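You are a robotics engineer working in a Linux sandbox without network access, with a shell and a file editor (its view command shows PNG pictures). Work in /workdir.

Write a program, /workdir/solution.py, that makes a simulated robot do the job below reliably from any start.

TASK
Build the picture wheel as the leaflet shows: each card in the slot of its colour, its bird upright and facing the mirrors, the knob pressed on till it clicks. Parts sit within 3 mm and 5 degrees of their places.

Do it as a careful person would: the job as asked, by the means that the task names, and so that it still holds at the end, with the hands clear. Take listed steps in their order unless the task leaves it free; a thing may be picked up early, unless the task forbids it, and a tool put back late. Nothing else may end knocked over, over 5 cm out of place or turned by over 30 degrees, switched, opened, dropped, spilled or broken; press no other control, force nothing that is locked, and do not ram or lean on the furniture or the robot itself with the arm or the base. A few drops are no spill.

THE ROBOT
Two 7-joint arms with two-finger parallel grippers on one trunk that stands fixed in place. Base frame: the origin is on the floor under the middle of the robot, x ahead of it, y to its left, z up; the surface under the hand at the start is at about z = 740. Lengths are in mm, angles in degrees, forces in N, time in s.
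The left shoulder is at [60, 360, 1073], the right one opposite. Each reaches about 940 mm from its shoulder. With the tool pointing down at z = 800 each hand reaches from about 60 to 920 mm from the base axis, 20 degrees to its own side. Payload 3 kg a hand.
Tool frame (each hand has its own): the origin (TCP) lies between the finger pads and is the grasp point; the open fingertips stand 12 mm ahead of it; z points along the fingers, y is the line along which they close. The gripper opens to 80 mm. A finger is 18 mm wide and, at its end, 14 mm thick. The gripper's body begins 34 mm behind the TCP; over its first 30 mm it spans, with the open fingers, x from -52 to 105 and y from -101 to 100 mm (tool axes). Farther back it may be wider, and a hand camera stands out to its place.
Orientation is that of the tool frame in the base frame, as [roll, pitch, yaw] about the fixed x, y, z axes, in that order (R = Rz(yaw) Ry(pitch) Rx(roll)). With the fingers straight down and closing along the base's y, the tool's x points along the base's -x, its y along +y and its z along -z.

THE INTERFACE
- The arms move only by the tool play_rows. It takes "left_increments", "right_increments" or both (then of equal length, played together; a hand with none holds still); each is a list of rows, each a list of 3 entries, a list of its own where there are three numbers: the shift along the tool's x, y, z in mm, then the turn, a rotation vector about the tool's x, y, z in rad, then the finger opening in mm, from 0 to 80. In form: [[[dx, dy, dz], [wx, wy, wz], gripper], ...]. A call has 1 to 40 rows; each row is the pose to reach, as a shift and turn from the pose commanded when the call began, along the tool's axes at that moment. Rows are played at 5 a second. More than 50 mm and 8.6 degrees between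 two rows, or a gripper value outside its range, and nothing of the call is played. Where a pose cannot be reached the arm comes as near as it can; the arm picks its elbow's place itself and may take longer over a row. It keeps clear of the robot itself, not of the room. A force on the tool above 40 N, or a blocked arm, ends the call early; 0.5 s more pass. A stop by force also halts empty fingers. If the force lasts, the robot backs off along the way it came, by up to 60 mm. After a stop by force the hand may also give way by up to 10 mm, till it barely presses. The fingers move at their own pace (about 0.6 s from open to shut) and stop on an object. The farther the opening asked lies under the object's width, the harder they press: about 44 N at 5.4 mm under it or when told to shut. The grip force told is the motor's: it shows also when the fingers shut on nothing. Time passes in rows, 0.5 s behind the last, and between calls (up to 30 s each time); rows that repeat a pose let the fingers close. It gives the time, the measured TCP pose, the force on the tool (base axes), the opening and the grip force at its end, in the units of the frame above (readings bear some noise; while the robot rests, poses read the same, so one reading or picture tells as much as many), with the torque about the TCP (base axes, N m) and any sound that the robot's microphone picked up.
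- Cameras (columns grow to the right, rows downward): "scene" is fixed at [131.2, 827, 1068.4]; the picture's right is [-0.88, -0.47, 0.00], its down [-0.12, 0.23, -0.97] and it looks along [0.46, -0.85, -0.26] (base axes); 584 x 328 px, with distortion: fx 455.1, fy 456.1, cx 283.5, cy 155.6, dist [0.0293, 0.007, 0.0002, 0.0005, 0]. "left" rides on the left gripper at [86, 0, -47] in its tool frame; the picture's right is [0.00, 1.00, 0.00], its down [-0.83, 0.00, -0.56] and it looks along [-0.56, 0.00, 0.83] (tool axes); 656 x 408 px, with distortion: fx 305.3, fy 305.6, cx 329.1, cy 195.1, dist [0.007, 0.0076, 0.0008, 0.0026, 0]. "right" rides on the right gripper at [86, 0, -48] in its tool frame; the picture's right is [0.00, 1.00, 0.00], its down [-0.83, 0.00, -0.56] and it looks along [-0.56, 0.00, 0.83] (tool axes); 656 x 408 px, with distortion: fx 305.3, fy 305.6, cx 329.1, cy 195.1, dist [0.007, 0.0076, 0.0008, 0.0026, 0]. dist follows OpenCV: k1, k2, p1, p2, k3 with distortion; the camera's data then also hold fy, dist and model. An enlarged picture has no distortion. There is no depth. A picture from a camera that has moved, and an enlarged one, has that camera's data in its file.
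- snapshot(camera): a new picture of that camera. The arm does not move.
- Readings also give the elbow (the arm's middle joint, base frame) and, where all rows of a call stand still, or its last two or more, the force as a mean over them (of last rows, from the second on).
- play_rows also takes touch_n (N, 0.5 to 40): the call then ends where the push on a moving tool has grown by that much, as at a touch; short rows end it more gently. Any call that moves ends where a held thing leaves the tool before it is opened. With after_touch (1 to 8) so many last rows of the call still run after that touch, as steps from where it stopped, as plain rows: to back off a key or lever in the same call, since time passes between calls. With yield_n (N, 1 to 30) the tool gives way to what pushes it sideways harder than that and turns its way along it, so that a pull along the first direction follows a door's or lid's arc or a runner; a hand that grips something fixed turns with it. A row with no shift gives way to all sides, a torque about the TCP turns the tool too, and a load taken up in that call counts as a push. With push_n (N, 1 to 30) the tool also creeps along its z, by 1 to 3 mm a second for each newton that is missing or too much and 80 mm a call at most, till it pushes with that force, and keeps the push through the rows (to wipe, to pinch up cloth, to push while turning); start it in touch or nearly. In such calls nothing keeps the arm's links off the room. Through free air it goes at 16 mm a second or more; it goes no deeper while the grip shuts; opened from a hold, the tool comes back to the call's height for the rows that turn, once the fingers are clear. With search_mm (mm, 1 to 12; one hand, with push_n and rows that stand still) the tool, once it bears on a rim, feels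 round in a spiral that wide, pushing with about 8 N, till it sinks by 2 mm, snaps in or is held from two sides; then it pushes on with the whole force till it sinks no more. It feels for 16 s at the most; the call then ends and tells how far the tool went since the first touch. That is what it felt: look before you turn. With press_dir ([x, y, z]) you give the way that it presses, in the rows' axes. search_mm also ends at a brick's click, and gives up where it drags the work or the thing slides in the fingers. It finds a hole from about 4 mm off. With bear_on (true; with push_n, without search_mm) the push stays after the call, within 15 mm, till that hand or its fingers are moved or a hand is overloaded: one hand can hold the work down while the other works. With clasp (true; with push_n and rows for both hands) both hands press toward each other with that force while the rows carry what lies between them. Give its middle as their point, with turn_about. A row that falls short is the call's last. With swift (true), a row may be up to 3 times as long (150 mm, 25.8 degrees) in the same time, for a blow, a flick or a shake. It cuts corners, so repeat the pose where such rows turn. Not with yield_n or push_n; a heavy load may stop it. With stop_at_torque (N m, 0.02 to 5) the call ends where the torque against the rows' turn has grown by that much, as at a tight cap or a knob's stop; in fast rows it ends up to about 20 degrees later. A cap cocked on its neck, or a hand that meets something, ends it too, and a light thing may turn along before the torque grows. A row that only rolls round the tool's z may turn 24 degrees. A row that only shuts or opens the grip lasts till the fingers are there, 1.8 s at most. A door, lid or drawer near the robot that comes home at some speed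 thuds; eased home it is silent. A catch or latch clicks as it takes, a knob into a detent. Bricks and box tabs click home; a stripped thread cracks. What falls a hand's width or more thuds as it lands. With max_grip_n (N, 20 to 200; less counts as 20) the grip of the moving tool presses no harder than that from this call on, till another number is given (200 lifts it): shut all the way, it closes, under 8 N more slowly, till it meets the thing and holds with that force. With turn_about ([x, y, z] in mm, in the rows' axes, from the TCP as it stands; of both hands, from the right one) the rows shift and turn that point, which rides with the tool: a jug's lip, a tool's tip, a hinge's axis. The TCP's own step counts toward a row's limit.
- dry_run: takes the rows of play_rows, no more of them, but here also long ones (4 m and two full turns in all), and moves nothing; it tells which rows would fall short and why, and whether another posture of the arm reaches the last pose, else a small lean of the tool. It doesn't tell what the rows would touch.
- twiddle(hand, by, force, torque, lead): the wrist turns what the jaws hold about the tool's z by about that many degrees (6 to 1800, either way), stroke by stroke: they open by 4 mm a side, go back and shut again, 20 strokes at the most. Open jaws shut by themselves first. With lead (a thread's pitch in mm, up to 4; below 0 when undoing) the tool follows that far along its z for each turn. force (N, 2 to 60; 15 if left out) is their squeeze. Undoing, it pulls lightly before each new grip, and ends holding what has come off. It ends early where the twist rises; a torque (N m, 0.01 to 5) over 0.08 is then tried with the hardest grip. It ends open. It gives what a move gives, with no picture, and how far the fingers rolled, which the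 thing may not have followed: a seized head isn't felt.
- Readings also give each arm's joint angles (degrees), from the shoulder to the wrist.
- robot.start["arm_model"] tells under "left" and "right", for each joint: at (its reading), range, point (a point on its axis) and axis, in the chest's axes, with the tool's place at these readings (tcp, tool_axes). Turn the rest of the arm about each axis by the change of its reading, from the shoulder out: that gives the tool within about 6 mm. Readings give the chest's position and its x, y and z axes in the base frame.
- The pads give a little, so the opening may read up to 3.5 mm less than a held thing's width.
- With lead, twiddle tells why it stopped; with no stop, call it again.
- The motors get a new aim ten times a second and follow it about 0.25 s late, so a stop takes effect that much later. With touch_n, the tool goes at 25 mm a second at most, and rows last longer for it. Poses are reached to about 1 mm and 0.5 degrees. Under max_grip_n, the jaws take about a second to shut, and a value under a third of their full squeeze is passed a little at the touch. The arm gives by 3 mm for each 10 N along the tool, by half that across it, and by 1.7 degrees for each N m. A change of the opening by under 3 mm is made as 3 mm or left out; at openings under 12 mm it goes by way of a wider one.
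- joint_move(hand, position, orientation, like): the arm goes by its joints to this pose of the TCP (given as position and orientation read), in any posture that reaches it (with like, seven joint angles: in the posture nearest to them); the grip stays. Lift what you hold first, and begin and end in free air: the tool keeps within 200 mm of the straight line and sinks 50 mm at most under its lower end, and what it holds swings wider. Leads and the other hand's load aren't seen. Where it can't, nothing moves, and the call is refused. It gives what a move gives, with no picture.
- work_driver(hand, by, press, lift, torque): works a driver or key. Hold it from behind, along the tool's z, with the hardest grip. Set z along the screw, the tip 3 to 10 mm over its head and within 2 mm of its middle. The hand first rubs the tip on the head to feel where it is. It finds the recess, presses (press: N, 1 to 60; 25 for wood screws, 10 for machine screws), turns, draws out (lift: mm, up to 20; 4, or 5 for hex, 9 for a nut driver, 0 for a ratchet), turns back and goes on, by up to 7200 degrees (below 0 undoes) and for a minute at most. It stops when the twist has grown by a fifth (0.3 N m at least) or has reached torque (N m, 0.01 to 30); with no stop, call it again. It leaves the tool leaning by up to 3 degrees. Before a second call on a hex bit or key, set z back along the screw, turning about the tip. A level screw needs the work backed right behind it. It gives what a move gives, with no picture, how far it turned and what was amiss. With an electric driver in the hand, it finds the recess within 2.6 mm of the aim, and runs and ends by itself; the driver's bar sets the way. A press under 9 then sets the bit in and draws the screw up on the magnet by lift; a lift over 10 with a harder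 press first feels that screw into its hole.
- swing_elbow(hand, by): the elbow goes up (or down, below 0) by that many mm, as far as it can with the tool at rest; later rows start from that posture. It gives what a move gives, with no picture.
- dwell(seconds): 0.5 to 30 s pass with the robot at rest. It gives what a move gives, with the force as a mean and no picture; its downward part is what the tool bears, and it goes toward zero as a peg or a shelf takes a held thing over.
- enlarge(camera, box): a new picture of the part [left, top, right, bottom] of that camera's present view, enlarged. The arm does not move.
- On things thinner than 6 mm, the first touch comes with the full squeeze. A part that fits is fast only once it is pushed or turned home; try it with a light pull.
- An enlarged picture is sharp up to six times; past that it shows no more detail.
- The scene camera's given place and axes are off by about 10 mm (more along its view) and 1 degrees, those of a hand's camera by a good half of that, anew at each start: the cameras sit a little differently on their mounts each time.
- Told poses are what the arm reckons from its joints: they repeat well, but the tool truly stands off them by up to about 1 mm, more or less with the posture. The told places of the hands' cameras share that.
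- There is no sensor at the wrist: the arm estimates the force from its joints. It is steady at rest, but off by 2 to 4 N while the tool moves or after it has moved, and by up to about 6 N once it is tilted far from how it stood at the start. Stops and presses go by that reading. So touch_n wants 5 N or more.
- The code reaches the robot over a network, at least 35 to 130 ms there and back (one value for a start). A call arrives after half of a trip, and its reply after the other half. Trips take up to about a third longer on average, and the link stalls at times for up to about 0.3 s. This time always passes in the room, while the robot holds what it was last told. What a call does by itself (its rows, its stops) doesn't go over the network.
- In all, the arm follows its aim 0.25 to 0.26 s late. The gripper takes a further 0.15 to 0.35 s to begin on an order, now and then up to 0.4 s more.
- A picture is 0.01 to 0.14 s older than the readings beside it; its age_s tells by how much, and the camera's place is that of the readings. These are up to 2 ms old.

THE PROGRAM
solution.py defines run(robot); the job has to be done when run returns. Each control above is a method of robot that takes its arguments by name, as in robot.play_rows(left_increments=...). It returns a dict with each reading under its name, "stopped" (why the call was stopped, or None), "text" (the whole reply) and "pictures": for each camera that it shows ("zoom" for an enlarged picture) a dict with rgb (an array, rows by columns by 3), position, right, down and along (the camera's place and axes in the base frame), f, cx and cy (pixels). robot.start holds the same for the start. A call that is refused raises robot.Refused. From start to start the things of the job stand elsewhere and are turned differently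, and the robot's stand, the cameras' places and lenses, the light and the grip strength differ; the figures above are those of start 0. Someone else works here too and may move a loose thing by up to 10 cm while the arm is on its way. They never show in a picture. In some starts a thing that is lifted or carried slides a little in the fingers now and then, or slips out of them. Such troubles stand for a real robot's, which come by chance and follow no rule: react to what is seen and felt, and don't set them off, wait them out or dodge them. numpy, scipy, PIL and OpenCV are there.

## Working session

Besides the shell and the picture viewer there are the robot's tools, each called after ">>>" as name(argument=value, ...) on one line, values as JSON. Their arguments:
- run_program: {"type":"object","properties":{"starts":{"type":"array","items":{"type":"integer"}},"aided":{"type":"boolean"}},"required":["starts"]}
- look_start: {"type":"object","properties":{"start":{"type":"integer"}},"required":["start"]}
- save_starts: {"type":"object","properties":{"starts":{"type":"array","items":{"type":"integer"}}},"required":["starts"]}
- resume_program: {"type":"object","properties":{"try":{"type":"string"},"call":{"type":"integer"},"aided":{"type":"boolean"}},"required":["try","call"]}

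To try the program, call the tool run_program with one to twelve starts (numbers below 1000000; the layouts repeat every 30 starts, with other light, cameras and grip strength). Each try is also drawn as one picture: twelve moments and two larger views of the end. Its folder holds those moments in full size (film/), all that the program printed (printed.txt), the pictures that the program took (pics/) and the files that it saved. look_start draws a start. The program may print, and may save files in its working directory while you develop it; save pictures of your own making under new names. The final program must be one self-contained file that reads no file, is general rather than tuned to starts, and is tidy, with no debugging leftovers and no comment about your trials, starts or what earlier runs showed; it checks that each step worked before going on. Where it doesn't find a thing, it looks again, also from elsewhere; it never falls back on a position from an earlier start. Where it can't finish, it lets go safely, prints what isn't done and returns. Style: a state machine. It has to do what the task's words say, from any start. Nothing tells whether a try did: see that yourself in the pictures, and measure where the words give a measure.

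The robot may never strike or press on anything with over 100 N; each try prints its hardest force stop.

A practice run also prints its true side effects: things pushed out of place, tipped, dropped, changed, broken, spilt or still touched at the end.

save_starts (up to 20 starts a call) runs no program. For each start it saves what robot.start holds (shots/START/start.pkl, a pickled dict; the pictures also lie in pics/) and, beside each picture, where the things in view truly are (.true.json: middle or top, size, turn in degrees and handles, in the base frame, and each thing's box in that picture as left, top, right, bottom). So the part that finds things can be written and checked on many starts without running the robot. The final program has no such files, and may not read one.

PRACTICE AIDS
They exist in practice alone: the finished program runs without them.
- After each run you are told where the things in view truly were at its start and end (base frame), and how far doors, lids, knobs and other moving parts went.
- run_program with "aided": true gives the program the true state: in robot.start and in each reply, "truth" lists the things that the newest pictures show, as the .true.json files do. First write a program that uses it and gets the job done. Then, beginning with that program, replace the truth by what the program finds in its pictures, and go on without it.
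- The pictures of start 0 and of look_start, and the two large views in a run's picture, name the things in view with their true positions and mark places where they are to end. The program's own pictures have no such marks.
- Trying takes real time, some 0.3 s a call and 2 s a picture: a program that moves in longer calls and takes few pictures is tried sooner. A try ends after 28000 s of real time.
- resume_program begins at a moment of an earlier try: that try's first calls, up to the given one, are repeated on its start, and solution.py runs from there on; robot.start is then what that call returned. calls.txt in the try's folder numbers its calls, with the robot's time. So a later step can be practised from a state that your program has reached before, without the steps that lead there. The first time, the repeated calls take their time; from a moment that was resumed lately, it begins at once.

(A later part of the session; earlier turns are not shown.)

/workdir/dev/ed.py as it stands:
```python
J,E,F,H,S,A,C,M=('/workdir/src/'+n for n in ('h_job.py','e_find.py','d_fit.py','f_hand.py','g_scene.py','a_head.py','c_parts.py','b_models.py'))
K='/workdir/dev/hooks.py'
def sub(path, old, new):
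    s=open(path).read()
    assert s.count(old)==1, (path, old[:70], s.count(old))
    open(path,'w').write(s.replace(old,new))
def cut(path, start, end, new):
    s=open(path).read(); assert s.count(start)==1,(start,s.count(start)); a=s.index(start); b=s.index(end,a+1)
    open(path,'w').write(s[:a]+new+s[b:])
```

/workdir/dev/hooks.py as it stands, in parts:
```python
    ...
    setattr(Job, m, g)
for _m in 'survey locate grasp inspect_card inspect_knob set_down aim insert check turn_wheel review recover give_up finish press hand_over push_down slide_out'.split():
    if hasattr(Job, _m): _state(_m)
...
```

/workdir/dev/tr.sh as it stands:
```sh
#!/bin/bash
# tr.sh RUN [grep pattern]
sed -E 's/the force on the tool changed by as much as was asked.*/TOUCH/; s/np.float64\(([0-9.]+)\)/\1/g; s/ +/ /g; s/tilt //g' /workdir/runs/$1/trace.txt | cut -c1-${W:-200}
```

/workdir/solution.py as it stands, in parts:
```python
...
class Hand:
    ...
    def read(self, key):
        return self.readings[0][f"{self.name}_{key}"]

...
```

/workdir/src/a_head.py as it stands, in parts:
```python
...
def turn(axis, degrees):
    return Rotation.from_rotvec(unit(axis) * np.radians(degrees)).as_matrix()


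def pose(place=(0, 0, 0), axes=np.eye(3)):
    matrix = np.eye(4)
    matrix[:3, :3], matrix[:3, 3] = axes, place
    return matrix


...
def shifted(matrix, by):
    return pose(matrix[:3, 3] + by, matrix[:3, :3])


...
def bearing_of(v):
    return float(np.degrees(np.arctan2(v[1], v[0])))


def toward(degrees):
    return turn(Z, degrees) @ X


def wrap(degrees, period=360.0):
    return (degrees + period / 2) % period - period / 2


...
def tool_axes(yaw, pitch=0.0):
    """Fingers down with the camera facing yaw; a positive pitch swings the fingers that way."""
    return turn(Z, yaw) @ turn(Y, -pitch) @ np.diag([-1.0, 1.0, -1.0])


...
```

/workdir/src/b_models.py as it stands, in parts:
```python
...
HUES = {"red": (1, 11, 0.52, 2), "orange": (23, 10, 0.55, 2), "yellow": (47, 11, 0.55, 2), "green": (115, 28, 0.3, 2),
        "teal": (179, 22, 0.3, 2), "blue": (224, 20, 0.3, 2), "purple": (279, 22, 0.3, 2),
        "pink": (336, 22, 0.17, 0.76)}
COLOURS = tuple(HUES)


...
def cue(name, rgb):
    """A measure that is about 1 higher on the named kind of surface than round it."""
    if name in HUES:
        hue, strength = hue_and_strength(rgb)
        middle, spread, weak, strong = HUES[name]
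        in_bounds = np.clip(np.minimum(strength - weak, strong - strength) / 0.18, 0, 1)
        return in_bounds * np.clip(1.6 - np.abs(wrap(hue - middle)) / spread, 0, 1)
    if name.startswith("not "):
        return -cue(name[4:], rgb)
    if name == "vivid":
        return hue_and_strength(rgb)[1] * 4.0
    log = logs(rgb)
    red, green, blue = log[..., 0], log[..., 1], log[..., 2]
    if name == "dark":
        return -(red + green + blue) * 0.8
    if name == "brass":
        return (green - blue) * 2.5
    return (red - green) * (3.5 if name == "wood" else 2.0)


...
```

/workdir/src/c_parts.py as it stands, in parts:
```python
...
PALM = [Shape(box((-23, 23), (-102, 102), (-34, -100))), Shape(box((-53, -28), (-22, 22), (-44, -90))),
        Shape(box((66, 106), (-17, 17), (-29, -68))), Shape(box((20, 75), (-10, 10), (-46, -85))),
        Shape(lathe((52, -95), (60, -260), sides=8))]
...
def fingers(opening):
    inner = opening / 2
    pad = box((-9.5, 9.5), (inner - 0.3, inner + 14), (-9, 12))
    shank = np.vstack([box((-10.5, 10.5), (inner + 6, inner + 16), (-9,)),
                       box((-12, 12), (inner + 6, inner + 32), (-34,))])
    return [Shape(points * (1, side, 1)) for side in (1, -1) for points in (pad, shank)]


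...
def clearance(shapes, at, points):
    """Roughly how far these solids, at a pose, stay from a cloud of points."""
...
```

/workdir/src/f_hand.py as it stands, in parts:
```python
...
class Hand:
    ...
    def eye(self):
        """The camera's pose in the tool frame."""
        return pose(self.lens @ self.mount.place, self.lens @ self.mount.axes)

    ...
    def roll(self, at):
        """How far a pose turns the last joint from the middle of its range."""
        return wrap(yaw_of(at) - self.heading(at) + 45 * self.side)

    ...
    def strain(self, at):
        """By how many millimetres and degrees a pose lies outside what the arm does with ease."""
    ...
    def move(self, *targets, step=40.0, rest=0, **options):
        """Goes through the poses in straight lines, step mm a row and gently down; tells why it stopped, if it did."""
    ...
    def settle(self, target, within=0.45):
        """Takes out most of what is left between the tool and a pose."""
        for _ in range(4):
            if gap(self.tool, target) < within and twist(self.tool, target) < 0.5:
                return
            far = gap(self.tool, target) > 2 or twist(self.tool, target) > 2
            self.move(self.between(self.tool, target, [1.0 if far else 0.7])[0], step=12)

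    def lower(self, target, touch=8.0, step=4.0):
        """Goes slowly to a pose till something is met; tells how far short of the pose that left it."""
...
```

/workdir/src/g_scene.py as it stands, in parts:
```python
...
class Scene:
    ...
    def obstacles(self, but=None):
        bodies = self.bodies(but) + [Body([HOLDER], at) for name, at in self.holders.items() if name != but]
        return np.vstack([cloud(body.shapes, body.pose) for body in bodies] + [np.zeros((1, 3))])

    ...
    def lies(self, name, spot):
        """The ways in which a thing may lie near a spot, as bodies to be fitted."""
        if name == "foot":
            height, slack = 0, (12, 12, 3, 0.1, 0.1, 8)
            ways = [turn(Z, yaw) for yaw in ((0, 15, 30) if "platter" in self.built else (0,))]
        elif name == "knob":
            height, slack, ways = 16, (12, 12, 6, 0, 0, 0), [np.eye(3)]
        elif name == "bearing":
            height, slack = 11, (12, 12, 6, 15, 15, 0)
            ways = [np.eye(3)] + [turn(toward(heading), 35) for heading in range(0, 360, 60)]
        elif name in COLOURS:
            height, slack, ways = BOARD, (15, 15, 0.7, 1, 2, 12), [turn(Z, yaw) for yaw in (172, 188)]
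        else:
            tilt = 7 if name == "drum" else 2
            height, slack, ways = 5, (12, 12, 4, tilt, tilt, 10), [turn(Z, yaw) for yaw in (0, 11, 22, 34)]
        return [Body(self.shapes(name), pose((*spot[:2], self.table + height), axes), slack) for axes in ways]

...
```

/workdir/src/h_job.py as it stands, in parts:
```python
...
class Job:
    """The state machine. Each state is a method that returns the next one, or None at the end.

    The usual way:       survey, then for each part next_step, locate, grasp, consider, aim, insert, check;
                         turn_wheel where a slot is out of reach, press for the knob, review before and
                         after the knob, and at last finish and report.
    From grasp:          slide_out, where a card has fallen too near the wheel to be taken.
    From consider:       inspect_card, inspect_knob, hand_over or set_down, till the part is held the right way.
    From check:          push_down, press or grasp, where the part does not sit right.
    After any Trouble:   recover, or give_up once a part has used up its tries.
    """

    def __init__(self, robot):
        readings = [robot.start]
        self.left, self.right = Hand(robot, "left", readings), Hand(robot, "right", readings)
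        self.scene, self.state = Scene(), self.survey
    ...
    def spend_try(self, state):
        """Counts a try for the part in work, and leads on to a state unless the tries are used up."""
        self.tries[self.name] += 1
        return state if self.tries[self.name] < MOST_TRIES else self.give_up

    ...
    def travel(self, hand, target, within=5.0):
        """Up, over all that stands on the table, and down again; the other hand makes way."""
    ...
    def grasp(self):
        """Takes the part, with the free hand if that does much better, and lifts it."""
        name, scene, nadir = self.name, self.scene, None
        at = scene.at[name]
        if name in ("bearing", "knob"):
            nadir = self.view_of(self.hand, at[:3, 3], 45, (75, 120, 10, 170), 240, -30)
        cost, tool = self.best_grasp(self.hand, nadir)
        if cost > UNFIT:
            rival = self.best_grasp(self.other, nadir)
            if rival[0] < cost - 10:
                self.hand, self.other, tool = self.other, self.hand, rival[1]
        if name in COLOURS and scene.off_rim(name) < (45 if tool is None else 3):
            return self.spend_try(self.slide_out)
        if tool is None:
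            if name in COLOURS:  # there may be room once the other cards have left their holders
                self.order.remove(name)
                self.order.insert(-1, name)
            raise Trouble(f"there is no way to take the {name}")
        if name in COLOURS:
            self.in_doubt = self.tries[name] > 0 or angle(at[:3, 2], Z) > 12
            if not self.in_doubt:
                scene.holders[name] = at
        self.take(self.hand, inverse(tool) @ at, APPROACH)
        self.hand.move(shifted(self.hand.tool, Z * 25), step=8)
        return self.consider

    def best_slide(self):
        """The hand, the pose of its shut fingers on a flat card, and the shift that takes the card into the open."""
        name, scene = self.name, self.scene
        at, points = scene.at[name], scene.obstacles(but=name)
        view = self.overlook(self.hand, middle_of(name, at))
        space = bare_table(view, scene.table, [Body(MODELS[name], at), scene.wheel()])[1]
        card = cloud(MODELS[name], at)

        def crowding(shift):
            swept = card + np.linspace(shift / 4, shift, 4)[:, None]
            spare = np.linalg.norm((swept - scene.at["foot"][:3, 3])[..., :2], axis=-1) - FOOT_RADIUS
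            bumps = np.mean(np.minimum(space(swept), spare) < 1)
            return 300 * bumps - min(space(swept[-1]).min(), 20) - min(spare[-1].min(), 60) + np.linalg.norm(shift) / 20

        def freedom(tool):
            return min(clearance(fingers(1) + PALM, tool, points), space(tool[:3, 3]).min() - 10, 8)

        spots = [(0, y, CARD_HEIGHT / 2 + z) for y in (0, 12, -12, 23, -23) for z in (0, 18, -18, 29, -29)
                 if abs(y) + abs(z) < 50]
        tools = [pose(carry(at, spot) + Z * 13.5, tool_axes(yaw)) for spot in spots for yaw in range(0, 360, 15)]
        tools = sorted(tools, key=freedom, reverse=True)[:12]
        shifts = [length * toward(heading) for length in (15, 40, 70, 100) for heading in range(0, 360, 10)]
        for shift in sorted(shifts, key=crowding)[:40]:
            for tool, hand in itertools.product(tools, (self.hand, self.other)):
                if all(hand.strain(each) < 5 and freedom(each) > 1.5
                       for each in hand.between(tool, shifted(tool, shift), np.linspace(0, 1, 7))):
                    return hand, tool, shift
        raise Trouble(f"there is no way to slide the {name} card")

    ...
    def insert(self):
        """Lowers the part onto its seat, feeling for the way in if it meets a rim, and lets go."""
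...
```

View /workdir/tmp/a.png

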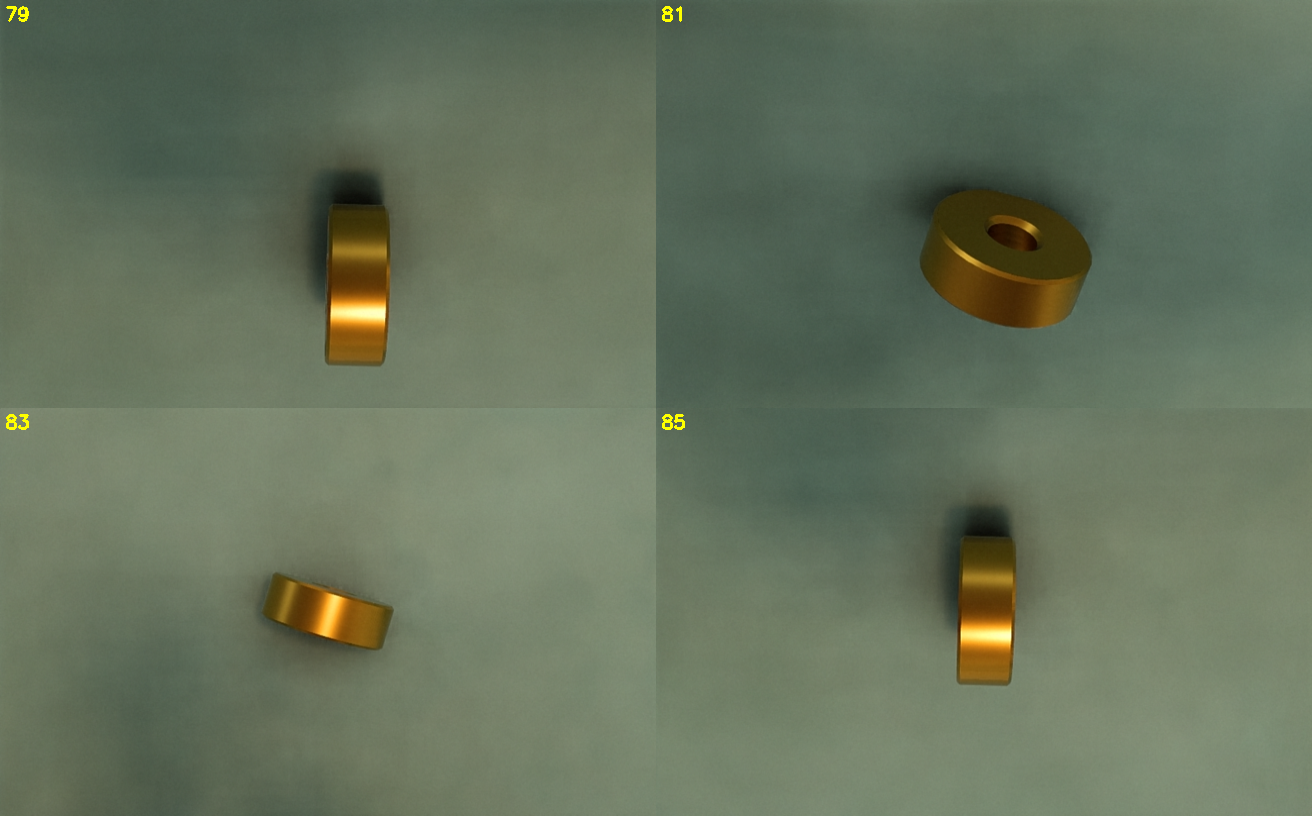

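```bash
cd /workdir && cat > tmp/e1.py <<'E'
import sys; sys.path.insert(0,'/workdir/dev')
from ed import *
sub(M,'''COLOURS = tuple(HUES)
''','''WASHED_OUT = {"yellow": (60, 7, 0.27, 2)}  # the same under a strong light
COLOURS = tuple(HUES)
''')
sub(M,'''        middle, spread, weak, strong = HUES[name]
        in_bounds = np.clip(np.minimum(strength - weak, strong - strength) / 0.18, 0, 1)
        return in_bounds * np.clip(1.6 - np.abs(wrap(hue - middle)) / spread, 0, 1)
''','''        level = 0.0
        for middle, spread, weak, strong in (table[name] for table in (HUES, WASHED_OUT) if name in table):
            in_bounds = np.clip(np.minimum(strength - weak, strong - strength) / 0.18, 0, 1)
            level = np.maximum(level, in_bounds * np.clip(1.6 - np.abs(wrap(hue - middle)) / spread, 0, 1))
        return level
''')
sub(S,'''            ways = [np.eye(3)] + [turn(toward(heading), 35) for heading in range(0, 360, 60)]
''','''            ways = [np.eye(3)] + [turn(toward(heading), 35) for heading in range(0, 360, 60)]
            ways += [turn(toward(heading), 90) for heading in range(0, 180, 30)]
''')
sub(J,'''    From grasp:          slide_out, where a card has fallen too near the wheel to be taken.
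''','''    From grasp:          topple or slide_out, where a part has fallen so that it cannot be taken.
''')
sub(J,'''        at = scene.at[name]
        if name in ("bearing", "knob"):
''','''        at = scene.at[name]
        if name == "bearing" and abs(at[2, 2]) < 0.4:
            return self.spend_try(self.topple)
        if name in ("bearing", "knob"):
''')
sub(J,'''    def best_slide(self):
''','''    def topple(self):
        """Tips the bearing over with the shut fingers, where it has come to stand on its rim."""
        name, hand, scene = self.name, self.hand, self.scene
        centre, heading = scene.at[name][:3, 3], bearing_of(scene.at[name][:3, 2])
        points = scene.obstacles(but=name)

        def awkwardness(push):
            tightness = sum(max(0, 15 - clearance(fingers(1) + PALM, at, points)) for at in push)
            return tightness + hand.strain(push[0]) + abs(hand.roll(push[0])) / 100

        pushes = [[pose(centre + Z * 18 + along * toward(heading + way), tool_axes(heading + yaw))
                   for along in (-21, 0, 20)] for way, yaw in itertools.product((0, 180), repeat=2)]
        start, end, beyond = min(pushes, key=awkwardness)
        hand.opening = 1.0
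        self.travel(hand, shifted(start, Z * 25))
        hand.settle(shifted(start, Z * 15), within=0.7)
        if hand.lower(start) < 2.5:
            hand.lower(end, step=2)
            scene.at[name] = pose(beyond[:3, 3] - Z * 27)
        hand.move(shifted(hand.tool, Z * 25), step=8)
        return self.locate

    def best_slide(self):
''')
sub(K,'push_down slide_out','push_down slide_out topple')
E
python tmp/e1.py && W=170 dev/tr.sh 055_start513 | grep -n -E "yellow" | head -12; python dev/build.py 055_start527@55@locate && cat dev/replay.py | head -50
```

```text
78:[locate yellow] #181 t=301
80: measure yellow True [ 563.4 -297. 747.9] ERR [ 0.7 0.1 -0.1] 1/0 dyaw 0.1 q 0.83
81:[grasp yellow] #187 t=311
86: INJECTED drop of yellow az 5
87:[recover yellow] #206 t=345
88:[locate yellow] #208 t=347
89: measure yellow False [647. 104.9 747.6] q 0.00
90: measure yellow False [613.2 115. 760.4] q 0.00
91: measure yellow False [643.3 109.6 739.1] q 0.00
92: measure yellow False [646.9 109.9 735.5] q 0.00
93: measure yellow False [673.1 55.2 736.1] q 0.00
95: measure yellow False [ 460.3 -246. 747.6] q 0.17
resume at (55, 'locate')
2190 lines
"""replay.py RUN [calls..] [own]: feeds a recorded run's replies to the present code, state by state from the recorded snapshots."""
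import sys,pickle,glob,os,copy
import numpy as np, cv2
sys.path.insert(0,'/workdir/dev')
class End(BaseException): pass
def load(run,own=False):
    import build
    G={'_LIVE':True,'__name__':'sol','_SKEW':[0]}
    exec(compile(open(f'{run}/solution.py').read() if own else build.s,'solution.py','exec'),G)
    if not own: G['Hand'].reach=lambda s,*t,**k: s.move(*t)
    return G
def replay(run,want=None,own=False,G=None,recal=True,states=None):
    L=pickle.load(open(f'{run}/rec.pkl','rb')); G=G or load(run,own); S=pickle.load(open(f'{run}/snaps.pkl','rb'))
    fs=sorted(glob.glob(f'{run}/pics/*_zoom.png'),key=lambda f:int(os.path.basename(f).split('_')[0]))
    fs=fs[len(fs)-sum(1 for e in L if e[0]=='enlarge' and not isinstance(e[2],str)):]
    moved=lambda e: isinstance(e[2],dict) and 'left_position' in e[2] and e[0]!='enlarge'
    class R:
        class Refused(Exception): pass
        start=L[0][2]; n=0; extra=0; hi=0
        def __getattr__(s,m):
            def call(**kw):
                if m=='dry_run' and L[min(s.n+1,len(L)-1)][0]!='dry_run': return {'text':''}
                if m!='enlarge' and (s.n>=s.hi or L[s.n+1][0]!=m or ('left_increments' in kw)!=('left_increments' in L[s.n+1][1])):
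                    s.extra+=1
                    if s.extra>8: print('diverged at',s.n); raise End
                    G['_SKEW'][0]+=1
                    return dict([e[2] for e in L[:s.n+1] if moved(e)][-1],stopped=None)
                s.extra=0
                while m=='enlarge' and s.n<s.hi and L[s.n+1][0]!='enlarge':
                    s.n+=1; G['_SKEW'][0]-=1
                    if moved(L[s.n]): G['_JOB'].left.readings[0]=L[s.n][2]
                s.n+=1
                if s.n>s.hi or m=='enlarge' and kw['camera']!=L[s.n][1]['camera']: print('diverged (camera) at',s.n); raise End
                rep=L[s.n][2]
                if isinstance(rep,str): raise s.Refused(rep)
                rep=dict(rep)
                if m=='enlarge':
                    k=sum(1 for e in L[:s.n] if e[0]=='enlarge' and not isinstance(e[2],str))
                    rep['pictures']={'zoom':dict(rep['pictures']['zoom'],rgb=cv2.imread(fs[k])[...,::-1].copy())}
                return rep
            return call
    mounts=None
    for i,(n,state,snap) in enumerate(S):
        hi=S[i+1][0] if i+1<len(S) else len(L)-1
        if hi==n or not hasattr(G['Job'],state): continue
        if want and not any(n<c<=hi for c in want): continue
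        if states and state not in states: continue
        r=R(); r.n,r.hi=n,hi; G['_SKEW'][0]=0; rec=G['_Rec'](r); G['_LOG'][:]=L[:n+1]
        for k,e in enumerate(L[:n+1]):
            for t in (e[2].get('truth') or [] if isinstance(e[2],dict) else []): G['_TRUTH'][t['name']]=(t,k)
```

>>> resume_program(try="055_start527", call=55, aided=true)

```text
start 527: the program ran to its end; ended at 702 s after 399 calls; force stops 0; side effects: none; picture: runs/056_start527/film.png
truly, at the start (base frame, mm): walnut wheel foot middle [514.0, -75.0, 799.0], turned -170.0 degrees; brass bearing middle [412.0, 233.0, 753.0], turned -72.0 degrees; slotted platter middle [575.0, 242.0, 762.0], turned -47.0 degrees; mirror drum middle [650.0, -353.0, 779.0], turned 90.0 degrees; red bird card middle [517.0, -295.0, 774.0], turned -95.0 degrees; orange bird card middle [442.0, -343.0, 774.0], turned -95.0 degrees; yellow bird card middle [507.0, -402.0, 774.0], turned -95.0 degrees; green bird card middle [452.0, -235.0, 774.0], turned -95.0 degrees; teal bird card middle [438.0, -396.0, 774.0], turned -95.0 degrees; blue bird card middle [512.0, -349.0, 774.0], turned -95.0 degrees; purple bird card middle [447.0, -289.0, 774.0], turned -95.0 degrees; pink bird card middle [521.0, -241.0, 774.0], turned -95.0 degrees; ball knob middle [573.0, -375.0, 759.0], turned 78.0 degrees; bird card board middle [539.0, -324.0, 748.0], turned -95.0 degrees; platter board middle [540.0, 243.0, 750.0], turned -92.0 degrees; picture wheel leaflet middle [854.0, -65.0, 873.0], turned -91.0 degrees
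truly, at the end (base frame, mm): walnut wheel foot middle [514.0, -75.0, 799.0], turned -170.0 degrees; brass bearing middle [514.0, -75.0, 775.0], turned 65.0 degrees; slotted platter middle [514.0, -75.0, 794.0], turned -155.0 degrees; mirror drum middle [514.0, -75.0, 817.0], turned -111.0 degrees; red bird card middle [544.0, -138.0, 812.0], turned -155.0 degrees; orange bird card middle [490.0, -141.0, 812.0], turned 160.0 degrees; yellow bird card middle [451.0, -105.0, 812.0], turned 115.0 degrees; green bird card middle [449.0, -51.0, 812.0], turned 70.0 degrees; teal bird card middle [484.0, -12.0, 812.0], turned 25.0 degrees; blue bird card middle [538.0, -10.0, 812.0], turned -20.0 degrees; purple bird card middle [578.0, -45.0, 812.0], turned -65.0 degrees; pink bird card middle [580.0, -99.0, 812.0], turned -110.0 degrees; ball knob middle [514.0, -75.0, 861.0], turned 10.0 degrees; bird card board middle [539.0, -324.0, 748.0], turned -95.0 degrees; platter board middle [540.0, 243.0, 750.0], turned -92.0 degrees
The picture wheel is built.
calls 400 clock 701.6 cpu 32
```

```bash
cd /workdir && W=170 dev/tr.sh 056_start527 | sed -n 1,24p; python dev/replay.py runs/055_start513 210 2>&1 | grep -v "^ *#" | head -5 | cut -c1-200; timeout 500 python dev/tset.py yellow | cut -c1-220 | head
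```

```text
[locate bearing] #0 t=0
 measure bearing False [499.7 -33. 747.9] q 0.00
 measure bearing True [502. 61.7 753.4] ERR [0. 0.7 0.4] 90/90 q 0.99
[grasp bearing] #10 t=113
[topple bearing] #10 t=113
 lower left -0.6 F [-0.1, -0.2, 0.3]
 lower left -0.8 F [0.7, -1.3, 0.6]
[locate bearing] #18 t=126
 measure bearing True [502.4 79.4 745.7] ERR [0.4 0.4 0.7] 1/0 q 0.96
[grasp bearing] #22 t=132
 grasp at left [502.5 79.3 754.2] yaw -75 lean 1 cost 0
 lower left -0.3 F [1.1, -1.2, 0.7]
 took left 27.1 [1.1, -1.2, 0.6] [34.1, 31.8, -1.3, 129.2, 2.1, 19.5, -43.9]
[aim bearing] #30 t=146
 load moved 1.0 hold [0.3 0.3 8.1] lean 0.3 REL [0.2 0.1 0.2] q [0.99, 0.96]
[insert bearing] #33 t=149
 lower left 0.3 F [-0.8, -0.1, 0.8]
[check bearing] #40 t=158
 at seat bearing q 0.90 off [-0.1 0.1 0.1] lean 0.2 yaw 3.3 ERR [ 0.2 0.8 -0. ] 0/0 
[locate platter] #43 t=160
 measure platter True [575.3 242.3 747.6] ERR [ 0.4 0.3 -0.4] 1/0 dyaw 0.1 q 0.88
[grasp platter] #47 t=167
 grasp at left [575.5 242.2 772.6] yaw -47 lean 1 cost 0
 lower left 0.6 F [0.2, -0.3, 0.9]
[locate yellow] #208 t=0
  measure yellow True [644.4 110.7 740.4] ERR [ 0.2  0.5 -0.8] tilt 90/90 dyaw -152.1 q 0.00
30 q [0.8 0.8 0.8 0.8 0.9 0.9] lean err [25  5] cpu 0.09 rms [0.6 0.7 0.7]
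```

```bash
cd /workdir && python dev/build.py final && cp solution.py tmp/final_057.py && awk 'length>120' solution.py | head; python - <<'E'
import ast,re,collections
s=open('/workdir/solution.py').read(); t=ast.parse(s)
names=[n.name for n in ast.walk(t) if isinstance(n,(ast.FunctionDef,ast.ClassDef))]+[x.id for n in t.body if isinstance(n,ast.Assign) for tg in n.targets for x in ast.walk(tg) if isinstance(x,ast.Name)]
w=collections.Counter(re.findall(r'\w+',s)); print('unused',[n for n in names if w[n]<2])
E
python -m pyflakes solution.py 2>&1 | head -3
```

```text
2073 lines
unused []
python3.13: No module named pyflakes
```

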